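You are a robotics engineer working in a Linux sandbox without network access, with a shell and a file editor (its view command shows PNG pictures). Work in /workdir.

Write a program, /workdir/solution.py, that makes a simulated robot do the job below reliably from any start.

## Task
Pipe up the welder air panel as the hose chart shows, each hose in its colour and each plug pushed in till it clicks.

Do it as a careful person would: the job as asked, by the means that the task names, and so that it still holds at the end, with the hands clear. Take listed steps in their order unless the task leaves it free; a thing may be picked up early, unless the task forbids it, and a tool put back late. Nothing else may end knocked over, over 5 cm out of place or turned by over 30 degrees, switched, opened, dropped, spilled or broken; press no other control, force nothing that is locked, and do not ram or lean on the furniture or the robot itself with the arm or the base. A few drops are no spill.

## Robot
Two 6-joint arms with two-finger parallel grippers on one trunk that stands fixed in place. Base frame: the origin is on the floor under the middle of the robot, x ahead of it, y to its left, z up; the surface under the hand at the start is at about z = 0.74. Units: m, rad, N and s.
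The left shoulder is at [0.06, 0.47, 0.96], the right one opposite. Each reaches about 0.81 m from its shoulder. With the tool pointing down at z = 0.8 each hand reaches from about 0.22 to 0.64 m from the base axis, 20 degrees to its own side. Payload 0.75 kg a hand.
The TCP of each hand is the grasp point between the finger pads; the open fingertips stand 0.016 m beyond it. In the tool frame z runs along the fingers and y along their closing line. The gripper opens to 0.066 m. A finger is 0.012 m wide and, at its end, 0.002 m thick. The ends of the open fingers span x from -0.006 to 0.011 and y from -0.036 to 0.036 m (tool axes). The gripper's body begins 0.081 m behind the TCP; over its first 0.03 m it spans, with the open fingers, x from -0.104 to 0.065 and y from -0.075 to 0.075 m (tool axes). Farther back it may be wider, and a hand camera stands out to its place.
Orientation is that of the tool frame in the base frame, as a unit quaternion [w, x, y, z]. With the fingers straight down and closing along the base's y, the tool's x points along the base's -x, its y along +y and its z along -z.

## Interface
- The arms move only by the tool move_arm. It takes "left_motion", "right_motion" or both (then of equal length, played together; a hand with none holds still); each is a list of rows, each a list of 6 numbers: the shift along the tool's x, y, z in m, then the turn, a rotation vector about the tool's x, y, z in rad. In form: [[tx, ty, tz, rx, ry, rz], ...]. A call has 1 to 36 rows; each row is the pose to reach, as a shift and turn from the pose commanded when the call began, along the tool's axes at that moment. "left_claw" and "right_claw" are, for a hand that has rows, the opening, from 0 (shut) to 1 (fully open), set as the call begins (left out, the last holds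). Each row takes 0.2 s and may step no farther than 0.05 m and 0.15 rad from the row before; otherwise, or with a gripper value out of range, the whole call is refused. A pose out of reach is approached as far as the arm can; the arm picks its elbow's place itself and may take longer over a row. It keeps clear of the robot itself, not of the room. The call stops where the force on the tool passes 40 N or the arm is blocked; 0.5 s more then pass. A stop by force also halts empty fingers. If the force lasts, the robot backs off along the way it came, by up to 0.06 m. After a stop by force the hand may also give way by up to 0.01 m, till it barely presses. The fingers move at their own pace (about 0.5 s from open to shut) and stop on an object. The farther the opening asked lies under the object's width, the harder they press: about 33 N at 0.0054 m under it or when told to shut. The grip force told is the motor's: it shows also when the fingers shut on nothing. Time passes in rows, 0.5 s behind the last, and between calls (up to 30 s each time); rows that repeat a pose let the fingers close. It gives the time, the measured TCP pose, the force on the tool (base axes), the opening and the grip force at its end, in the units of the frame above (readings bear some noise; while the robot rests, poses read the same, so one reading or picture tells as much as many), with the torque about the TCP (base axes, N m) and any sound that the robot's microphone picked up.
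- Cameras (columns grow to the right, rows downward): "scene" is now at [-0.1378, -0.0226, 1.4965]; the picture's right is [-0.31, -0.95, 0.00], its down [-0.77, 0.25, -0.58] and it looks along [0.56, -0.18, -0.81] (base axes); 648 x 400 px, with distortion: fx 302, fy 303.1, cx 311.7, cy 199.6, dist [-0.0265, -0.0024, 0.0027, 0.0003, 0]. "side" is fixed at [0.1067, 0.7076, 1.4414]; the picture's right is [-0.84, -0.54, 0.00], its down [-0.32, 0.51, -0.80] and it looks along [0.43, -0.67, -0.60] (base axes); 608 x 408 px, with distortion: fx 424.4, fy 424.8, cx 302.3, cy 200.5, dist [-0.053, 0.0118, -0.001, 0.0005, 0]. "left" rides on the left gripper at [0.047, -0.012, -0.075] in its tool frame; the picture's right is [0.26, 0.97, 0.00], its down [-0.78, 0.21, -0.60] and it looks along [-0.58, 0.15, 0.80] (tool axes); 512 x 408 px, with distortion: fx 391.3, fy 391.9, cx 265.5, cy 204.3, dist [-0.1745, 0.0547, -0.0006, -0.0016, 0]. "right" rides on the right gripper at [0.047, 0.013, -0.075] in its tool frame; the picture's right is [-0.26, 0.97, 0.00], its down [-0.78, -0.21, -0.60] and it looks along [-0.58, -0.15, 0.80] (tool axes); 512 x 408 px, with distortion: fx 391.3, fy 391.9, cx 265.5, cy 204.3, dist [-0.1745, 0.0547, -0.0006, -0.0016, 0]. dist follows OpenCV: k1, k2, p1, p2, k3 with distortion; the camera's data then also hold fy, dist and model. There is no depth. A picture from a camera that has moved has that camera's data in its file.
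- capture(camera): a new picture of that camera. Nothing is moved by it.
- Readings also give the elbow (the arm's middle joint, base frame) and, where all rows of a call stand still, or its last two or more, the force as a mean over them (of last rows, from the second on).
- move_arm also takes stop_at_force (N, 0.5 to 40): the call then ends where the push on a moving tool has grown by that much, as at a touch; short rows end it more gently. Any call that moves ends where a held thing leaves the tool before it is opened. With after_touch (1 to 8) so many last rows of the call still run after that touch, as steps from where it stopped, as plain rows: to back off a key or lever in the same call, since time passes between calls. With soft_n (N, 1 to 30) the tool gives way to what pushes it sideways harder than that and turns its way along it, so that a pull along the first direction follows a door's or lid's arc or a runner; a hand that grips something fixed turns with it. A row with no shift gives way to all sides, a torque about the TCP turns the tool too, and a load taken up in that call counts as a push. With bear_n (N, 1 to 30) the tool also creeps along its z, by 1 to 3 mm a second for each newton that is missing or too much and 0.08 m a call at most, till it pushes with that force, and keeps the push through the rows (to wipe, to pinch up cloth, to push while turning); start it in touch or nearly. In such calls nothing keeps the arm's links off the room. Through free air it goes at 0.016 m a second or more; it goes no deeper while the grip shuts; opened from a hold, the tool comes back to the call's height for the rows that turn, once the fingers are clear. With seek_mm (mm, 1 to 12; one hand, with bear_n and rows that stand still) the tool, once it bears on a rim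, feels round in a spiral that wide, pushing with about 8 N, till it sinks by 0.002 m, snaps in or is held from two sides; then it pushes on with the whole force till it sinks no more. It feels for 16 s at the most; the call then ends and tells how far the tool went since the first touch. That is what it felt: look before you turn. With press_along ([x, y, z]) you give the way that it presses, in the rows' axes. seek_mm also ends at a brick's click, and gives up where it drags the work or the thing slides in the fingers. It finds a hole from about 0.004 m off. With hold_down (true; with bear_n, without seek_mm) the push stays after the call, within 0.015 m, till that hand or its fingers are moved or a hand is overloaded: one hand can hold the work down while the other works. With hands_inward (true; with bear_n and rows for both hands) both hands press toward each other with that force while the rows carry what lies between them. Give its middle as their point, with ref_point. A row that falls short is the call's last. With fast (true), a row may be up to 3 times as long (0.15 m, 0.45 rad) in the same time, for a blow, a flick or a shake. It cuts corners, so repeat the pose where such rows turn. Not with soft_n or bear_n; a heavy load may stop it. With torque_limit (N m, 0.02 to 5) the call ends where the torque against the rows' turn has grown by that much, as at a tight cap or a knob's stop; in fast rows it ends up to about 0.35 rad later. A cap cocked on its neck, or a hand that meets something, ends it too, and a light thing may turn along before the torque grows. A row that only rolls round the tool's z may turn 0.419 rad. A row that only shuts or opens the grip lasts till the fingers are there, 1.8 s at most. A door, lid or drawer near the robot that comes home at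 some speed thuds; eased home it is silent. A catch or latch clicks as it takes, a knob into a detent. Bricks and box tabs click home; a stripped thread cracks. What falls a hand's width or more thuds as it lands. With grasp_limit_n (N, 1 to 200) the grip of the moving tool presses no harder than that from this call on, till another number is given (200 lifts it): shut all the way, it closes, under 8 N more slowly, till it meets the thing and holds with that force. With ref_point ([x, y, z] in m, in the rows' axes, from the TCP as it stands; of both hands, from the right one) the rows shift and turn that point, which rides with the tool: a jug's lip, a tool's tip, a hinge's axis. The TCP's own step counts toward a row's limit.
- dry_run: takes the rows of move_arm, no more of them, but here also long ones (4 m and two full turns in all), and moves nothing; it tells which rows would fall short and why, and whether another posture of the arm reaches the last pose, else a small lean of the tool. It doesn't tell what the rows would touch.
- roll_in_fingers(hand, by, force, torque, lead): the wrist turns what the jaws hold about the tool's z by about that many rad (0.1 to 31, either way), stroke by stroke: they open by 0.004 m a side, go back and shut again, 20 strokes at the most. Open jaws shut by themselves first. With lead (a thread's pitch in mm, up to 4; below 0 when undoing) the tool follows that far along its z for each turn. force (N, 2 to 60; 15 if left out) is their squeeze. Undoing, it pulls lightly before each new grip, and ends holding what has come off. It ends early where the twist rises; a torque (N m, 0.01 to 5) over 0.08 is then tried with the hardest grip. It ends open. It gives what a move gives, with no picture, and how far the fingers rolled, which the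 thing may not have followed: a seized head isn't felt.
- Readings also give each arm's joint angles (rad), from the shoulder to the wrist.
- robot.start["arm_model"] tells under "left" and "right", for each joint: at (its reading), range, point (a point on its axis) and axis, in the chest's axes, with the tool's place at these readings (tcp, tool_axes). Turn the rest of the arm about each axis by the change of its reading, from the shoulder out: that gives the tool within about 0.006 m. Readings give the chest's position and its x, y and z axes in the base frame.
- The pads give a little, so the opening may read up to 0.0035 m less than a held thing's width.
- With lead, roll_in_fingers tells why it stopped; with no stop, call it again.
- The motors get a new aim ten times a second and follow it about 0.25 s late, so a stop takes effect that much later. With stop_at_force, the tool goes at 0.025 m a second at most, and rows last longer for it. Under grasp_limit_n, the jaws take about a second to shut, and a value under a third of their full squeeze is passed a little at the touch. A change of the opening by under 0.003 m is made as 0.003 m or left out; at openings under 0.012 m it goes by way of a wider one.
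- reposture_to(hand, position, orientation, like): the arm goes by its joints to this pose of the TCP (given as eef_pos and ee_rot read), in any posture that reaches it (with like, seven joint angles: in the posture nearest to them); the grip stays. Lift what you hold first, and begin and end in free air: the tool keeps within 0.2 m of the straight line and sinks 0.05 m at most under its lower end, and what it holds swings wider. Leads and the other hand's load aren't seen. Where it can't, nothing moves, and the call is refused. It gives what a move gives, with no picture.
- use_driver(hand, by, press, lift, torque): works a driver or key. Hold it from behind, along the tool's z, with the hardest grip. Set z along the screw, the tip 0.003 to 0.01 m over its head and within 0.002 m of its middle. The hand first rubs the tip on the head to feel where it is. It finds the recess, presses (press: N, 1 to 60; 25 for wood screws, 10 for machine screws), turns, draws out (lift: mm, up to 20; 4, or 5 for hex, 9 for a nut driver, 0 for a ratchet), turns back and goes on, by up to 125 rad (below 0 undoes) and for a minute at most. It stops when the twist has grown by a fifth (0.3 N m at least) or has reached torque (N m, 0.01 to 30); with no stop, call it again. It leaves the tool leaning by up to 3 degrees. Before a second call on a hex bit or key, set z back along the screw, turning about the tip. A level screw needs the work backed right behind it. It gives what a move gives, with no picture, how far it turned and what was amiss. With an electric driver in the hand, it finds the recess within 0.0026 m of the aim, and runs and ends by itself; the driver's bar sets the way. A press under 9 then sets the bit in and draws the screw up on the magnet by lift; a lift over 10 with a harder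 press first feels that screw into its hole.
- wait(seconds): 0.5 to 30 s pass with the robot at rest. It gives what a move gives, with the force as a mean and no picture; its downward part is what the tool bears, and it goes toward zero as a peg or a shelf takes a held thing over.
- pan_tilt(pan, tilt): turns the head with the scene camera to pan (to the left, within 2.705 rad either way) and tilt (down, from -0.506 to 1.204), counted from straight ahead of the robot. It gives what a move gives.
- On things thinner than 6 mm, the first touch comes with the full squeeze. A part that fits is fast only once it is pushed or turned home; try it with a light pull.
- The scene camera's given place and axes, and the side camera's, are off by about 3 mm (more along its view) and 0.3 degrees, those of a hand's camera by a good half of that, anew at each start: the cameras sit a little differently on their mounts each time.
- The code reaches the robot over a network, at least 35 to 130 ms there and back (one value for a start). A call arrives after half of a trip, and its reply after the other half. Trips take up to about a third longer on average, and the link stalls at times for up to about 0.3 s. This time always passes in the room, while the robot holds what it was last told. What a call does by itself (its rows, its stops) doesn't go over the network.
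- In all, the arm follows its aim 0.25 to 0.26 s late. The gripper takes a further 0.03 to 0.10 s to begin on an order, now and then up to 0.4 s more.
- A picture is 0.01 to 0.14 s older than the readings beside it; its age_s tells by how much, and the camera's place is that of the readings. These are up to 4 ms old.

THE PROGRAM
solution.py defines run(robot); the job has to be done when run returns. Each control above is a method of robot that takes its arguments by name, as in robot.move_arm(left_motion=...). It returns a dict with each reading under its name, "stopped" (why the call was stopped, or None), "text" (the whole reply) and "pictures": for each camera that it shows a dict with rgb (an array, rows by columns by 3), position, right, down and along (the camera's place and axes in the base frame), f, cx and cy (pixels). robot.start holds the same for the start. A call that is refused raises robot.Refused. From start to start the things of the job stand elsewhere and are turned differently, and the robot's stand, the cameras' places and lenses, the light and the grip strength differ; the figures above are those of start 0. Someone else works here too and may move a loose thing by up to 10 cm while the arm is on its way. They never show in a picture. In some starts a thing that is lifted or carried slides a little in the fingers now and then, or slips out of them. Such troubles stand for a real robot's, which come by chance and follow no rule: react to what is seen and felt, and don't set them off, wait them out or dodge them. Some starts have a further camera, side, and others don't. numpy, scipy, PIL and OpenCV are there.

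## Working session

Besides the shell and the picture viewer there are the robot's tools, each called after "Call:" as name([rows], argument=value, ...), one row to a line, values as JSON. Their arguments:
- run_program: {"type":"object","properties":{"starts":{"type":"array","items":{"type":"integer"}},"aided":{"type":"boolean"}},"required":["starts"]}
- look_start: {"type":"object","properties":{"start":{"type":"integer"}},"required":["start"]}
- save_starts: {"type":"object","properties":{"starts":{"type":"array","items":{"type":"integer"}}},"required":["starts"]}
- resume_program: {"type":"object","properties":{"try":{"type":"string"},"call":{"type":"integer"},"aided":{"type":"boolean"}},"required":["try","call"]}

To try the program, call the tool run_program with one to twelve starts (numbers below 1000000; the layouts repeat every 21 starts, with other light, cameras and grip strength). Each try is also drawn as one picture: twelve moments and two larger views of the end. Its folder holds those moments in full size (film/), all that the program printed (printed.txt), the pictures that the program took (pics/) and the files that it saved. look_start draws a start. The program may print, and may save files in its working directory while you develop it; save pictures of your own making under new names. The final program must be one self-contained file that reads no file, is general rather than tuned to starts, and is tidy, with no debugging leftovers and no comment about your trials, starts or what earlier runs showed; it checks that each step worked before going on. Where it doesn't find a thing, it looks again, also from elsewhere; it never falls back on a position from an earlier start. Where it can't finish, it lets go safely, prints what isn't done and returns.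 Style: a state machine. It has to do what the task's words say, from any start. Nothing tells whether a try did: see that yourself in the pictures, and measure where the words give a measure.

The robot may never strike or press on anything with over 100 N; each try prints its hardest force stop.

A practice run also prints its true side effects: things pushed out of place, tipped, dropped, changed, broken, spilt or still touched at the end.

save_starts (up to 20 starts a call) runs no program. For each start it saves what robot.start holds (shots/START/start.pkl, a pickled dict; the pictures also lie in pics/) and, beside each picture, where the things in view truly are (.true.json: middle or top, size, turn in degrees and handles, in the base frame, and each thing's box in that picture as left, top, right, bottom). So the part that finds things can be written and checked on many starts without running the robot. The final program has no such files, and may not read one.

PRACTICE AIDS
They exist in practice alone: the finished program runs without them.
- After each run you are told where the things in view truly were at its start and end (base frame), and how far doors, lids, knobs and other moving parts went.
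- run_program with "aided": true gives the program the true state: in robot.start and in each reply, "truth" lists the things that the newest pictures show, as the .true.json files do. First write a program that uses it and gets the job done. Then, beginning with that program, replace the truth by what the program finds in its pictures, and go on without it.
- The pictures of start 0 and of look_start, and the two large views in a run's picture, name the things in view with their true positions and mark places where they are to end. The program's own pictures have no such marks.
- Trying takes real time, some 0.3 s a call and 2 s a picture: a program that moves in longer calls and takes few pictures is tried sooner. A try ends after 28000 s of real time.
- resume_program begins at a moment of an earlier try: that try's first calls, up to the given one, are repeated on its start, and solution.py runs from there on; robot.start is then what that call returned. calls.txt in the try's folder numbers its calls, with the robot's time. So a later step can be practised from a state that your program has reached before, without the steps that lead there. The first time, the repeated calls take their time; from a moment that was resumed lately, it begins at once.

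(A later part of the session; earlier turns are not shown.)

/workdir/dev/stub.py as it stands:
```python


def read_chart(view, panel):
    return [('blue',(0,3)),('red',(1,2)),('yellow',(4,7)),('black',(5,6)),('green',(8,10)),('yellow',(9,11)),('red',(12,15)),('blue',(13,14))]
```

```bash
cd /workdir; ls; wc -l src/*.py; cat build.sh; diff -r src src_020 && echo same
```

```text
build.sh
dev
pics
runs
shots
solution.py
src
src_008
src_010
src_012
src_016
src_017
src_018
src_020
start0
   240 src/a_base.py
    96 src/b_panel.py
   321 src/b_plug.py
    57 src/b_sheet.py
   318 src/c_arm.py
   500 src/d_plan.py
   514 src/e_job.py
  2046 total
#!/bin/bash
# usage: build.sh LIMIT [extra files]   (dev build)   |   build.sh final
cd /workdir
if [ "$1" = final ]; then cat src/[a-z]_*.py > solution.py; exit; fi
L=$1; shift
python - "$L" "$@" <<'P'
import sys,glob
s=''.join(open(f).read() for f in sorted(glob.glob('src/[a-z]_*.py')))
if 'def read_chart' not in s: s+=open('dev/stub.py').read()
s+=open('dev/tail.py').read().replace('LIMIT_PLACEHOLDER',sys.argv[1]).replace('EXTRA_PLACEHOLDER',''.join(open(f).read() for f in sys.argv[2:]))
open('solution.py','w').write(s); compile(s,'s','exec')
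P
same
```

```bash
cd /workdir; sed -n 1,420p src/e_job.py
```

```text
# ---------------------------------------------------------------- the job

class State(enum.Enum):
    READ = enum.auto()
    SURVEY = enum.auto()
    CHOOSE = enum.auto()
    FIND = enum.auto()
    PEER = enum.auto()
    PLAN = enum.auto()
    APPROACH = enum.auto()
    GRASP = enum.auto()
    CARRY = enum.auto()
    ALIGN = enum.auto()
    INSERT = enum.auto()
    PUSH = enum.auto()
    RELEASE = enum.auto()
    RECALL = enum.auto()
    UNPLUG = enum.auto()
    RELAY = enum.auto()
    SET_DOWN = enum.auto()
    RECOVER = enum.auto()
    INSPECT = enum.auto()
    FINISH = enum.auto()
    DONE = enum.auto()


class Job:
    """The state machine: each state is a method that gives the next state."""

    MOST_TROUBLES = 150
    # Where the tip is aimed, as (left, up) from the hole's middle, after so many misses.
    AIMS = MM * np.array([[0, 0], [0, 0], [0, 1.2], [0, -1.2]])
    # The forces of the pushes on a plug's latch, with the first hold and with later ones, and of the pulls on it.
    PUSHES, PULLS = ((24, 32, 41), (27, 37, 48)), (14, 22, 30, 38, 46, 54)
    # Where a plug is sought, as (ahead, left) of where it was thought to be.
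    SEARCH = ((0, 0), (-0.03, 0.05), (-0.03, -0.05), (-0.13, 0), (-0.11, 0.14), (-0.11, -0.14),
              (0.02, 0.16), (0.02, -0.16), (-0.06, 0.28), (-0.06, -0.28))

    def __init__(self, robot):
        self.robot = robot
        self.arms = [Arm(robot, hand) for hand in HANDS]
        self.calibration = self.arm = self.end = self.step = self.way = self.lead = None
        self.ends, self.views, self.roll, self.misses = [], [], 0.0, 0
        self.chance = np.random.default_rng(0)

    def run(self):
        state, troubles = State.READ, 0
        while state is not State.DONE:
            try:
                state = getattr(self, state.name.lower())()
            except (Trouble, self.robot.Refused) as trouble:
                print(f"{state.name.lower()}, {self.end or 'panel'}: {trouble}")
                troubles += 1
                if state is State.FINISH:
                    state = State.DONE
                elif state is State.READ or troubles > self.MOST_TROUBLES:
                    state = State.FINISH
                else:
                    state = State.CHOOSE if state is State.RECOVER else State.RECOVER

    # ---- what is known

    @property
    def panel(self):
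        return self.calibration.panel

    @property
    def carried(self):
        return self.arm.held.moved(self.arm.tool)

    def seated_plugs(self):
        return [self.panel.seated(end.colour, end.port) for end in self.ends if end.seated]

    def obstacles(self):
        """The panel and the plugs that the hand has to keep clear of while it works on the present end."""
        rows = [panel_balls(self.panel)] + [plug_balls(plug, True) for plug in self.seated_plugs()]
        return np.vstack(rows + [plug_balls(end.plug, False) for end in self.ends
                                 if not (end.seated or end.lost or end is self.end)])

    def others(self):
        """One end of each hose but the present one."""
        return [end for end in self.ends if end.port < end.partner.port and self.end not in (end, end.partner)]

    def strands(self):
        """The hoses around the present plug, as obstacles: those from the ports, and loose ones of other colours."""
        plug, middle = self.end.plug, self.end.plug.at(-0.04)
        colours = {end.colour for end in self.others() if not (end.seated and end.partner.seated)
                   and gaps(middle[None], [course(end.plug, end.partner.plug)])[0] < 0.15}
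        rows = [hovering_balls(trace_hose(self.views, seated, 0.17)) for seated in self.seated_plugs()
                if abs((seated.seam - middle) @ self.panel.left) < 0.19]
        return np.vstack(rows + [balls(find_strands(self.views, self.panel, plug.seam, colours - {plug.colour}), 0.0, 0.2)])

    def look(self):
        self.views = self.views[-5:] + [self.arm.look(self.seated_plugs())]
        return self.views[-1]

    def note(self, view, colours=COLOURS):
        """Matches the plugs in a picture to the ends that are not yet seated."""
        panel = self.panel
        for colour in colours:
            ends = []
            for end in (end for end in self.ends if end.colour == colour and not end.seated):
                plug = find_in_port(view, colour, panel, end.port) if end.tried else None
                if plug is not None:
                    end.see(plug)
                    end.seated = end.pushes > 1 and panel.depth(plug, end.port) > SEATED_DEPTH - 1.8 * MM
                elif not end.tried or end.port in view.rings or end.looks > 2:
                    if end.port in view.rings:
                        end.tried = end.recalled = False
                    ends.append(end)
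            plugs = find_plugs(view, colour, panel, [end.plug for end in ends if end.fresh]) if ends else []
            if plugs:
                gains = np.array([[plug.score - 0.45 - np.sum((plug.seam - end.expected.seam) ** 2) / (0.6 if end.lost else 0.06)
                                   for end in ends] for plug in plugs]).clip(0)
                for row, column in zip(*linear_sum_assignment(gains, maximize=True)):
                    if gains[row, column] > 0:
                        ends[column].see(plugs[row])

    def tip_error(self):
        """Where the held plug's tip is from its port, as (inward, left, up)."""
        panel = self.panel
        return panel.local(self.carried.at(TIP)) - panel.local(panel.ports[self.end.port])

    def glide(self, depth):
        """Where the tip should be from its port at this depth.

        It comes in on a slope, from above and from the robot's middle, so that no joint has to turn back.
        """
        slope = 0.22 * max(-depth - 3 * MM, 0)
        return np.append(depth, self.AIMS[self.misses] + [-self.arm.side * slope, slope])

    def glide_pose(self, depth):
        tool = port_pose(self.panel, self.end.port, self.arm.held, 0, self.roll)
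        return shifted(tool, self.panel.frame[:3, :3] @ self.glide(depth))

    def drawn_back(self):
        """The tool's pose with the held plug just off the bench and clear of the plugs in the ports."""
        tip = self.carried.at(TIP)
        back = max(self.panel.local(tip)[0] + 0.045, 0)
        return shifted(self.arm.tool, max(REST_Z + 5 * MM - tip[2], 0) * UP - back * self.panel.inward)

    def check_hold(self):
        """Looks at the held plug and its port, and makes sure that the plug can be set in as it is held."""
        if abs(self.arm.gap - GRIP_GAP) > 2 * MM:
            raise Trouble("the plug has slipped from the fingers")
        self.look()
        held = self.arm.held
        along, _, rise = (held.at(GRIP_STATION) - GRIP) @ held.axes()
        pitch = np.arctan2(held.axis[2], -held.axis[0]) - self.way.tilt
        if held.score < 0.42 or rise < -4.5 * MM or abs(along) > 15 * MM or abs(pitch) > 0.35:
            raise Trouble("the plug sits badly in the fingers")

    # ---- moves

    def reach(self, goal, branch=1, opening=None):
        """Takes the empty hand to a pose high over the hoses."""
        if self.arm.astray:
            self.arm.jump(self.arm.joints)
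        if self.arm.branch != branch:
            self.arm.jump(self.arm.solve(goal, branch))
        self.arm.travel([goal], opening=opening)

    def use(self, arm):
        """Makes this the working arm, with the other one out of its way."""
        if self.arm not in (None, arm):
            self.reach(park_pose(self.arm))
        self.arm = arm

    def overlook(self, point, distance, arms, yaw=0.0):
        """Brings the camera of one of these arms over a point; tells whether one gets there."""
        options = [(*view_pose(arm, point, distance, yaw), arm) for arm in arms]
        cost, goal, arm = min(options, key=lambda option: option[0] + 3 * (option[2] is not self.arm))
        if cost < np.inf:
            self.use(arm)
            self.reach(goal, opening=FULL_OPENING)
        return cost < np.inf

    def glance(self, point):
        """Looks at a point of the bench for the present end, each time from another side."""
        end, point = self.end, np.append(np.clip(point[0], 0.33, self.panel.middle[0] - 0.03), point[1:])
        yaw = (0, 0.5, -0.5)[end.looks % 3] + self.chance.uniform(-0.2, 0.2) * bool(end.snags)
        end.looks += 1
        if self.overlook(point, 0.27, self.arms, yaw):
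            self.note(self.look())

    def creep(self, depth):
        """Takes the held plug's tip a short step along its glide, making up for most of its error."""
        error = self.tip_error()
        shift = self.panel.frame[:3, :3] @ (self.glide(depth) - error + 0.25 * (error - self.glide(error[0])))
        if self.arm.slide(shifted(self.arm.tool, shift), self.arm.lead)["stopped"]:
            raise Trouble("the plug was stopped on its way to the port")

    def press(self, origin, depth, force, pulse=False):
        """Aims the held plug this far along the port's axis from origin, and with this force beyond that."""
        arm, inward = self.arm, self.panel.inward
        arm.slide(shifted(origin, depth * inward), self.lead + arm.give(force * inward, arm.held.at(TIP)), pulse)
        if not arm.clicked and self.tip_error()[0] > SEATED_DEPTH + 7 * MM:
            raise Trouble("the plug gives way in the fingers")

    def mouth_pose(self):
        """The tool's pose, as it is turned now, with the held plug's tip in the port's mouth."""
        return shifted(self.arm.tool, self.panel.frame[:3, :3] @ (self.glide(0) - self.tip_error()))

    def let_go(self):
        """Opens the fingers, and draws the hand out along them and up. A plug that has clicked is seated."""
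        arm, end = self.arm, self.end
        arm.grip(max(GRIP_OPENING - 3 * MM, arm.gap + 4 * MM))
        if arm.clicked and arm.held is not None:
            end.seated, end.plug = True, self.panel.seated(end.colour, end.port)
        arm.held = None
        if arm.astray:
            arm.jump(arm.joints)
        clear = backed(arm.tool, np.clip((CARRY_Z - arm.tool[2, 3]) / -arm.tool[2, 2], 0.01, 0.08))
        arm.travel([clear, raised(arm, clear, max(0.88, clear[2, 3]), arm.branch)], step=0.022)

    # ---- states

    def read(self):
        """Finds the panel and reads the chart with the head's camera."""
        for arm in self.arms:
            arm.jump(arm.solve(park_pose(arm), 1))
        for pan, tilt in ((0.0, 0.78), (-0.1, 0.68), (0.1, 0.6), (0.0, 0.86)):
            self.robot.pan_tilt(pan=pan, tilt=tilt)
            view = View(self.robot.capture(camera="scene")["pictures"]["scene"])
            panel = find_panel(view)
            chart = None if panel is None else read_chart(view, Panel(*panel))
            if chart:
                break
        else:
            raise Trouble("the panel or its chart was not found")
        self.calibration = Calibration(panel)
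        for arm in self.arms:
            arm.calibration = self.calibration
        for colour, ports in chart:
            first, second = (End(colour, port, self.panel) for port in ports)
            first.partner, second.partner = second, first
            self.ends += [first, second]
        return State.SURVEY

    def survey(self):
        """Looks over the hoses and the ports with both hands."""
        for arm, sideways in itertools.product(self.arms[::-1], (0.36, 0.2, 0.05)):
            if self.overlook(place(self.panel.frame, (-0.12, arm.side * sideways, -PORT_HEIGHT)), 0.3, [arm]):
                self.note(self.look())
        self.views = []
        return State.CHOOSE

    def choose(self):
        """Picks the next end: that of a hose that is begun, else the first of the best plan."""
        ends = [end for end in self.ends if end.waiting]
        begun = [end for end in ends if end.tried or not end.partner.waiting]
        self.end = self.step = None
        if max(arm.clock for arm in self.arms) > TIME_ALLOWED:
            return State.FINISH
        if not ends:
            return State.INSPECT
        if begun:
            self.end = min(begun, key=lambda end: not end.tried)
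        else:
            self.step = Planner(self.ends, self.panel, self.arms).next_step()
            self.end = end = self.step.end
            if self.step.port == end.partner.port:
                end.port, end.partner.port = end.partner.port, end.port
        return State.PLAN if self.end.fresh and self.end.looks else State.FIND

    def find(self):
        """Looks for the plug where it is thought to be, then farther and farther around, until it is seen well."""
        end, spot = self.end, self.end.expected.at(-0.04)
        end.fresh = False
        for count, shift in enumerate(self.SEARCH):
            end.lost = end.lost or count > 2
            self.glance(spot + np.append(shift, 0))
            if end.seated or end.fresh and end.plug.score > 0.68 - 0.08 * count:
                return State.CHOOSE
        if end.partner.seated:
            return State.RECALL
        raise Trouble("the plug was not found")

    def peer(self):
        """Takes a further look at a plug that is hard to get at, to see how the hoses around it run."""
        end, before = self.end, self.end.plug
        self.glance(before.at(-0.06))
        if end.plug.score < before.score:
            end.plug = before
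        return State.CHOOSE if end.seated else State.PLAN

    def plan(self):
        """Picks the way to take the plug, or its hose if that is to be laid elsewhere."""
        end, step, obstacles = self.end, self.step, np.vstack([self.obstacles(), self.strands()])
        if step is None or step.port is not None:
            grasps = plan_grasps(self.arms, end.plug, self.panel, end.port, obstacles, end.restless)
        else:
            grasps = plan_leashes(step.arm, end.plug, trace_hose(self.views, end.plug, 0.11), obstacles)
        costs = [grasp.cost + (grasp.arm is not self.arm) + 7 * end.repeats(grasp) for grasp in grasps]
        self.way = way = grasps[np.argmin(costs + min(end.snags, 4) * self.chance.random(len(grasps)))]
        if way.cost > 9 and end.looks < 2:
            return State.PEER
        if end.partner.seated and not end.tried and way.cost > 13 + 4 * (end.restarts - end.snags):
            return State.RECALL
        if way.cost == np.inf or not end.partner.seated and way.cost > 15 + 3 * end.setbacks:
            raise Trouble("there is no room for the fingers")
        return State.APPROACH

    def approach(self):
        """Brings the hand close and measures the plug from there."""
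        end, way = self.end, self.way
        self.use(way.arm)
        arm, near = way.arm, backed(way.pose(), 0.04)
        high = raised(arm, backed(near, 0.03), near[2, 3] + 0.075, way.branch)
        if arm.astray or arm.branch != way.branch or np.linalg.norm((arm.tool - near)[:2, 3]) > 0.15:
            self.reach(raised(arm, high, high[2, 3] + 0.03, way.branch), way.branch)
        arm.travel([high, backed(near, 0.02), near], opening=way.opening + 12 * MM * (not way.leash))
        before, view = end.plug, self.look()
        self.note(view, [end.colour])
        if end.seated:
            return State.RELEASE
        shift = np.linalg.norm(end.plug.seam - before.seam)
        if shift > (25 if end.restless else 8) * MM or end.plug.axis @ before.axis < 0.97:
            end.restless, end.fresh = end.partner.seated, shift < 25 * MM
            end.set_back()
            arm.travel([high])
            return State.CHOOSE
        self.way = way._replace(target=centred(view, way.target) if way.leash else end.plug)
        return State.GRASP

    def grasp(self):
        """Goes down along the fingers and closes them on the plug's sleeve, or on its hose."""
        arm, way, goal = self.arm, self.way, self.way.pose()
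        self.views, arm.clicked = [], False
        for end in self.ends:
            end.fresh, end.looks = False, 0
        self.end.attempts.append(way.target.at(GRIP_STATION))
        coming, touching = way.way_in()
        arm.travel(coming, step=0.016, opening=way.opening)
        arm.feel(touching)
        if (goal - arm.tool)[:3, 3] @ goal[:3, 2] > 7 * MM:
            raise Trouble("the fingers were held up")
        arm.grip(0)
        if not (MM < arm.gap < 7.5 * MM if way.leash else abs(arm.gap - GRIP_GAP) < 0.8 * MM):
            raise Trouble(f"the fingers closed to {arm.gap / MM:.1f} mm")
        held = way.target.moved(np.linalg.inv(goal if way.on_bench else arm.tool))
        axis = unit(held.axis * [1, 0, 1])
        arm.held = Plug(held.colour, held.at(GRIP_STATION) * [1, 0, 1] + (way.leash - GRIP_STATION) * axis, axis)
        self.roll, self.misses = way.roll, 0
        if way.leash:
            return State.RELAY
        if self.end.recalled:
            return State.UNPLUG
        depth = self.panel.depth(way.target, self.end.port)
        if depth > 6 * MM and self.end.setbacks % 4 < 3:
            arm.move([shifted(arm.tool, 1.5 * MM * self.panel.inward)])
            return State.INSERT
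        return State.ALIGN if depth > 0 else State.CARRY

    def carry(self):
        """Draws the plug clear, lifts it over the hoses and brings it in front of its port."""
        arm, end, panel = self.arm, self.end, self.panel
        cost, self.roll = plan_insertion(arm, arm.branch, arm.held, panel, end.port, self.obstacles())
        if cost > 12 + 3 * end.setbacks:
            return State.SET_DOWN
        clear, ready = self.drawn_back(), self.glide_pose(-0.028)
        over = shifted(ready, (CARRY_Z - panel.middle[2]) * UP - 0.012 * panel.inward)
        if self.step is not None:
            end.partner.plug = self.step.landing
        arm.travel([clear, shifted(clear, (CARRY_Z - place(clear, arm.held.seam)[2]) * UP), over, ready], step=0.024)
        self.check_hold()
        return State.ALIGN

    def align(self):
        """Runs the plug's tip up to the hole, steered by a picture that shows both."""
        self.arm.travel([self.glide_pose(-0.032), self.glide_pose(-0.018)], step=0.012)
        for depth in (-13, -9):
            self.creep(depth * MM)
        self.check_hold()
        for depth in (-6, -3.5, -1):
            self.creep(depth * MM)
        return State.INSERT

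    def insert(self):
        """Feels the tip into the hole, in short steps and with little force."""
        self.end.tried, self.lead = True, self.arm.lead
        origin, depth, force = self.mouth_pose(), self.tip_error()[0], 0
        while depth < 6.5 * MM and force <= (6 if depth < 3 * MM else 12):
            self.press(origin, depth + 3 * MM, force)
            before, depth = depth, self.tip_error()[0]
            force += 3 * (depth - before < 2 * MM)
        if self.arm.clicked:
            return State.RELEASE
        if depth >= 6.5 * MM:
            return State.PUSH
        if self.misses + 1 == len(self.AIMS):
            raise Trouble("the plug did not find its hole")
        self.misses += 1
        self.arm.move([self.arm.tool])
        return State.ALIGN

    def push(self):
        """Pushes the plug home, harder each time, until it clicks; one that gives no click is taken anew."""
        arm, end, origin = self.arm, self.end, self.mouth_pose()
        for force in self.PUSHES[end.pushes > 0]:
            self.press(origin, SEATED_DEPTH - 2 * MM, force, pulse=True)
            if arm.clicked:
                return State.RELEASE
        end.plug, end.pushes = self.panel.seated(end.colour, end.port), end.pushes + 1
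        end.set_back()
        return State.RELEASE

    def release(self):
        """Stops pushing and lets go."""
        self.arm.move([self.arm.tool])
        self.let_go()
        return State.CHOOSE

    def recall(self):
        """Gives up a second plug that cannot be got at: the first is to come out, so that the hose is laid anew."""
        end, first = self.end, self.end.partner
        end.set_back()
        end.snags, end.restarts, end.restless = 0, end.restarts + 1, False
        if end.waiting and first.setbacks < PATIENCE // 2:
            end.tangled = True
```

```bash
cd /workdir; sed -n 420,520p src/e_job.py; cat src/a_base.py
```

```text
            end.tangled = True
            first.seated, first.fresh, first.tried, first.recalled, first.pushes = False, False, True, True, 0
        return State.CHOOSE

    def unplug(self):
        """Pulls the plug straight out of its port, harder each time."""
        arm, end = self.arm, self.end
        arm.move([shifted(arm.tool, -1.5 * MM * self.panel.inward)])
        origin, self.lead, end.recalled = arm.tool, arm.lead, False
        for force in self.PULLS:
            self.press(origin, -4 * MM, -force)
            if self.tip_error()[0] < SEATED_DEPTH - 8 * MM:
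                break
        else:
            raise Trouble("the plug does not come out")
        arm.travel([self.drawn_back()], step=0.012)
        return State.SET_DOWN

    def relay(self):
        """Lifts the hose clear of the bench and lays it down in its new lane."""
        arm, end, step = self.arm, self.end, self.step
        path = relay_path(arm, self.panel, step.goal, step.landing)
        for each in (end, end.partner):
            each.relays, each.snags, each.tangled = each.relays + 1, 0, False
        arm.travel(path[:3], step=0.025)
        end.plug, end.partner.plug = step.goal, step.landing
        arm.move(path[3:], step=0.02)
        self.let_go()
        self.step = None
        return State.FIND

    def set_down(self):
        """Lays the held plug on the bench: on a free place if its hose was begun, else in the lane that it came from."""
        arm, end, panel = self.arm, self.end, self.panel
        end.set_back()
        if end.partner.seated or panel.depth(self.way.target, end.port) > 0:
            end.plug = plan_rest(arm, end, panel, self.arms, self.others(), self.obstacles(), self.chance)
        else:
            forward = max(-0.1 - panel.local(self.way.target.seam)[0], 0)
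            end.plug = self.way.target.moved(pose(position=forward * panel.inward))
        clear, goal = self.drawn_back(), holding(arm.held, end.plug, 3 * MM)
        overhead = [shifted(tool, max(CARRY_Z - tool[2, 3], 0) * UP) for tool in (clear, goal)]
        arm.move([clear, *overhead, goal], step=0.02)
        end.tried = False
        self.let_go()
        return State.CHOOSE

    def recover(self):
        """After a setback: lays down what is still held, unless it sticks in its port, and clears the hand."""
        arm, end = self.arm, self.end
        if arm.held is not None and not arm.clicked:
            end.plug = self.carried
            if arm.gap > 2 * MM and not 4.5 * MM < self.panel.depth(end.plug, end.port) < SEATED_DEPTH + 8 * MM:
                with contextlib.suppress(Trouble, self.robot.Refused):
                    return self.set_down()
        if end is not None:
            end.set_back()
            end.fresh = False
        if arm.held is not None or arm.tool[2, 3] < 0.86:
            self.let_go()
        return State.CHOOSE

    def inspect(self):
        """Looks along the ports; where one is empty or its plug is not home, that end is taken up again."""
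        for ports in np.split(np.arange(len(self.panel.ports)), 4)[::self.arm.side]:
            doubts = [end for end in self.ends if end.seated and end.port in ports]
            for yaw in (0, 0.3, -0.3):
                if doubts and self.overlook(np.mean([end.plug.seam for end in doubts], axis=0), 0.22, self.arms, yaw):
                    view = self.look()
                    view.open = view.bare
                    plugs = [find_in_port(view, end.colour, self.panel, end.port) for end in doubts]
                    doubts = [end for end, plug in zip(doubts, plugs)
                              if plug is None or self.panel.depth(plug, end.port) < SEATED_DEPTH - 2.6 * MM]
            for end in doubts:
                end.seated, end.fresh, end.tried = False, False, True
                end.set_back()
        self.views = []
        return State.CHOOSE if any(end.waiting for end in self.ends) else State.FINISH

    def finish(self):
        """Tells what is left undone, and parks the hand."""
        for end in self.ends:
            if not end.seated:
                print(f"Not done: the {end} is not plugged in.")
        if not self.ends:
            print("Not done: no hose is plugged in.")
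        if self.arm is not None:
            if self.arm.tool[2, 3] < 0.86 or self.arm.held is not None:
                self.let_go()
            self.reach(park_pose(self.arm), opening=FULL_OPENING)
        return State.DONE


def run(robot):
    Job(robot).run()
"""Pipes up the welder air panel as its hose chart shows.

The head camera finds the panel and reads the chart. The hand cameras find the plugs, and the
blue rings of the ports serve to calibrate each arm's joint readings while it works.
"""
import contextlib
import enum
import functools
import itertools
import typing

import cv2
import numpy as np
from scipy import ndimage
from scipy.linalg import block_diag
from scipy.optimize import linear_sum_assignment
from scipy.spatial.distance import cdist
from scipy.spatial.transform import Rotation

MM = 0.001
AHEAD, LEFT, UP = np.eye(3)
HANDS = ("left", "right")
COLOURS = ("red", "blue", "yellow", "green", "black")

# The bench and the panel's make: ports per block from left to right, and their spacing.
TABLE_Z = 0.74
BLOCKS = (2, 3, 1, 4, 1, 3, 2)
PORT_PITCH, BLOCK_PITCH, PORT_HEIGHT = 42 * MM, 54 * MM, 50 * MM
RING_RADIUS, RING_INSIDE = 10.5 * MM, 6.05 * MM
PANEL_TOP = 0.14

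# A plug, along its axis from the seam between the coloured sleeve and the steel barrel.
PLUG_RADIUS = 8 * MM
BOOT_END, SLEEVE_END, BARREL_END, TIP = -26 * MM, -18 * MM, 12 * MM, 28 * MM
REST_Z, SEATED_DEPTH = TABLE_Z + PLUG_RADIUS, TIP - BARREL_END

# A hose's length from seam to seam, its radius, and the step in which it is traced.
HOSE_LENGTH, HOSE_RADIUS, HOSE_STEP = 0.4, 3 * MM, 6 * MM

# The hull of one finger in tool axes, with y counted outward from its pad.
FINGER = MM * np.array([[7, 0, 17], [7, 1.5, 17], [-3, 0, 16.5], [-22, 5, -50], [-22, 30, -50],
                        [20, 30, -50], [15, 3, -50]])
FULL_OPENING = 66 * MM

# How many setbacks it takes until a plug is given up, and how many seconds until the whole job is.
PATIENCE, TIME_ALLOWED = 22, 3600


class Trouble(Exception):
    """A step did not work out."""


# ---------------------------------------------------------------- geometry

def unit(v):
    return v / np.maximum(np.linalg.norm(v, axis=-1, keepdims=True), 1e-12)


def turn(vector):
    return cv2.Rodrigues(np.array(vector, float))[0]


def turn_vector(matrix):
    return Rotation.from_matrix(matrix).as_rotvec()


def pose(rotation=np.eye(3), position=(0, 0, 0)):
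    result = np.eye(4)
    result[:3, :3], result[:3, 3] = rotation, position
    return result


def place(frame, points):
    return np.asarray(points, float) @ frame[:3, :3].T + frame[:3, 3]


def shifted(frame, shift):
    return pose(frame[:3, :3], frame[:3, 3] + shift)


def between(first, second, share):
    spin = turn_vector(first[:3, :3].T @ second[:3, :3])
    return pose(first[:3, :3] @ turn(spin * share), first[:3, 3] + share * (second - first)[:3, 3])


def heading(yaw, pitch=0.0):
    yaw, pitch = np.broadcast_arrays(yaw, pitch)
    return np.stack([np.cos(yaw) * np.cos(pitch), np.sin(yaw) * np.cos(pitch), np.sin(pitch)], -1)


def upright(axis):
    """The axes (forward, left, up) of a thing that points along axis."""
    left = unit(np.cross(UP, axis))
    return np.column_stack([axis, left, np.cross(axis, left)])


def sample(image, pixels):
    """Bilinear samples of an image at pixels of any shape (..., 2)."""
    flat = pixels.reshape(-1, 2).astype(np.float32)
    count = len(flat)
    grid = np.resize(flat, (count // 512 + 1, 512, 2))
    values = cv2.remap(image, grid, None, cv2.INTER_LINEAR, borderMode=cv2.BORDER_REPLICATE)
    return values.reshape((-1,) + image.shape[2:])[:count].reshape(pixels.shape[:-1] + image.shape[2:])


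class Plug:
    """Where a plug is: its seam and the way that it points."""

    def __init__(self, colour, seam, axis, score=0.0):
        self.colour, self.seam, self.axis, self.score = colour, np.array(seam), unit(np.array(axis)), score

    def at(self, along):
        return self.seam + along * self.axis

    def axes(self):
        """Its axes (forward, left, up), with left as near to y as can be."""
        up = unit(np.cross(self.axis, [0, 1, 0]))
        return np.column_stack([self.axis, np.cross(up, self.axis), up])

    def moved(self, frame):
        return Plug(self.colour, place(frame, self.seam), frame[:3, :3] @ self.axis, self.score)

    def hulls(self):
        """Corners of three convex bodies that make it up: the nipple, the body and the boot."""
        angles = np.arange(8) * np.pi / 4
        circle = np.column_stack([np.cos(angles), np.sin(angles)]) @ upright(self.axis)[:, 1:].T
        parts = ((BARREL_END, TIP, 3.5 * MM), (SLEEVE_END, BARREL_END, 8.5 * MM), (-45 * MM, SLEEVE_END, 5 * MM))
        return [np.vstack([self.at(first) + radius * circle, self.at(last) + radius * circle])
                for first, last, radius in parts]


class Panel:
    """The row of ports; its frame has x into the ports, y to the left and z up."""

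    STEPS = [step for size in BLOCKS for step in [BLOCK_PITCH] + [PORT_PITCH] * (size - 1)]
    SIDEWAYS = np.cumsum(STEPS).mean() - np.cumsum(STEPS)

    def __init__(self, x, y, yaw, z):
        self.frame = pose(turn(UP * yaw), (x, y, z))
        self.inward, self.left = self.frame[:3, 0], self.frame[:3, 1]
        self.middle = self.frame[:3, 3]
        self.ports = self.middle + self.SIDEWAYS[:, None] * self.left

    def local(self, points):
        return (points - self.middle) @ self.frame[:3, :3]

    def depth(self, plug, port):
        """How deep the plug's tip is in this port; below 0 if it is anywhere else."""
        depth, *beside = self.local(plug.at(TIP)) - self.local(self.ports[port])
        return depth if np.hypot(*beside) < 5 * MM else -np.inf

    def seated(self, colour, port):
        """The plug as it sits when it is home in this port."""
        return Plug(colour, self.ports[port] - BARREL_END * self.inward, self.inward)


# ---------------------------------------------------------------- pictures

class View:
    """A picture, its camera, and per colour a map of how much each pixel has it."""

    def __init__(self, picture):
        self.rgb = np.asarray(picture["rgb"], np.float32) / 255
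        self.smooth = cv2.GaussianBlur(self.rgb, (0, 0), 0.6)
        axes = np.column_stack([picture["right"], picture["down"], picture["along"]])
        self.frame = pose(Rotation.from_matrix(axes).as_matrix(), picture["position"])
        self.focal = np.array([picture["f"], picture.get("fy", picture["f"])], float)
        self.centre = np.array([picture["cx"], picture["cy"]], float)
        self.lens = np.array(picture.get("dist", np.zeros(5)), float)
        self.size = np.array(self.rgb.shape[1::-1])
        self.open = np.ones(self.rgb.shape[:2], np.float32)
        self.open[[0, 1, -2, -1]] = self.open[:, [0, 1, -2, -1]] = 0
        self.maps = {}

    @property
    def eye(self):
        return self.frame[:3, 3]

    def distort(self, x, y):
        k1, k2, p1, p2, k3 = self.lens
        r2 = np.minimum(x * x + y * y, 2.0)
        scale = 1 + r2 * (k1 + r2 * (k2 + r2 * k3))
        return (x * scale + 2 * p1 * x * y + p2 * (r2 + 2 * x * x),
                y * scale + p1 * (r2 + 2 * y * y) + 2 * p2 * x * y)

    def project(self, points, frame=None):
        frame = self.frame if frame is None else frame
        seen = (points - frame[:3, 3]) @ frame[:3, :3]
        depth = np.maximum(seen[..., 2], 1e-3)
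        x, y = np.clip(seen[..., 0] / depth, -3, 3), np.clip(seen[..., 1] / depth, -3, 3)
        return np.stack(self.distort(x, y), -1) * self.focal + self.centre

    def rays(self, pixels):
        wanted = (np.asarray(pixels, float) - self.centre) / self.focal
        ideal = wanted.copy()
        for _ in range(8):
            ideal += wanted - np.stack(self.distort(ideal[..., 0], ideal[..., 1]), -1)
        return unit(np.concatenate([ideal, np.ones_like(ideal[..., :1])], -1)) @ self.frame[:3, :3].T

    def on_plane(self, pixels, point, normal):
        rays = self.rays(pixels)
        return self.eye + rays * (((point - self.eye) @ normal) / (rays @ normal))[..., None]

    def visible(self, pixels):
        return sample(self.open, pixels) > 0.99

    def hide(self, points, margin):
        """Blanks out the convex body with these corners, grown by margin pixels."""
        pairs = np.array(list(itertools.combinations(points, 2)))
        edges = pairs[:, :1] + np.linspace(0, 1, 9)[:, None] * (pairs[:, 1:] - pairs[:, :1])
        hull = cv2.convexHull(self.project(edges.reshape(-1, 3)).astype(np.int32))
        cv2.fillConvexPoly(self.open, hull, 0)
        cv2.polylines(self.open, [hull], True, 0, 2 * margin + 1)

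    def colour(self, name):
        """From 0 to 1, how surely each pixel has this hose colour."""
        if name not in self.maps:
            self.maps[name] = np.clip(self.blackness() if name == "black" else self.tint(name), 0, 1).astype(np.float32)
        return self.maps[name]

    def tint(self, name):
        red, green, blue = np.moveaxis(self.smooth, -1, 0)
        lead, low, high = {"red": (red - np.maximum(green, blue), 0.22, 0.52),
                           "blue": (blue - np.maximum(red, green), 0.12, 0.38),
                           "green": (green - np.maximum(red, blue), 0.08, 0.32),
                           "yellow": (np.minimum(red, green) - blue, 0.22, 0.43)}[name]
        return (lead / (self.smooth.max(-1) + 0.03) - low) / (high - low)

    def blackness(self):
        """Dark and grey, unlike a shadow, which has the bench's hue; thin highlights are smoothed over."""
        level = self.smooth.mean(-1)
        hue = self.smooth / (level[..., None] + 0.03)
        hue -= hue.mean(-1, keepdims=True)
        grey = np.median(hue[level < np.percentile(level, 12)], axis=0)
        tinge = np.linalg.norm(cv2.GaussianBlur(hue, (0, 0), 1.0) - grey, axis=-1)
        width = 1 + 2 * int(1.5 * MM * self.focal[0] / max(self.eye[2] - TABLE_Z, 0.1))
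        level = cv2.morphologyEx(level, cv2.MORPH_OPEN, cv2.getStructuringElement(cv2.MORPH_ELLIPSE, (width, width)))
        return (1 - level / np.percentile(level, 88) - 2 * np.maximum(tinge - 0.03, 0)) / 0.9
```

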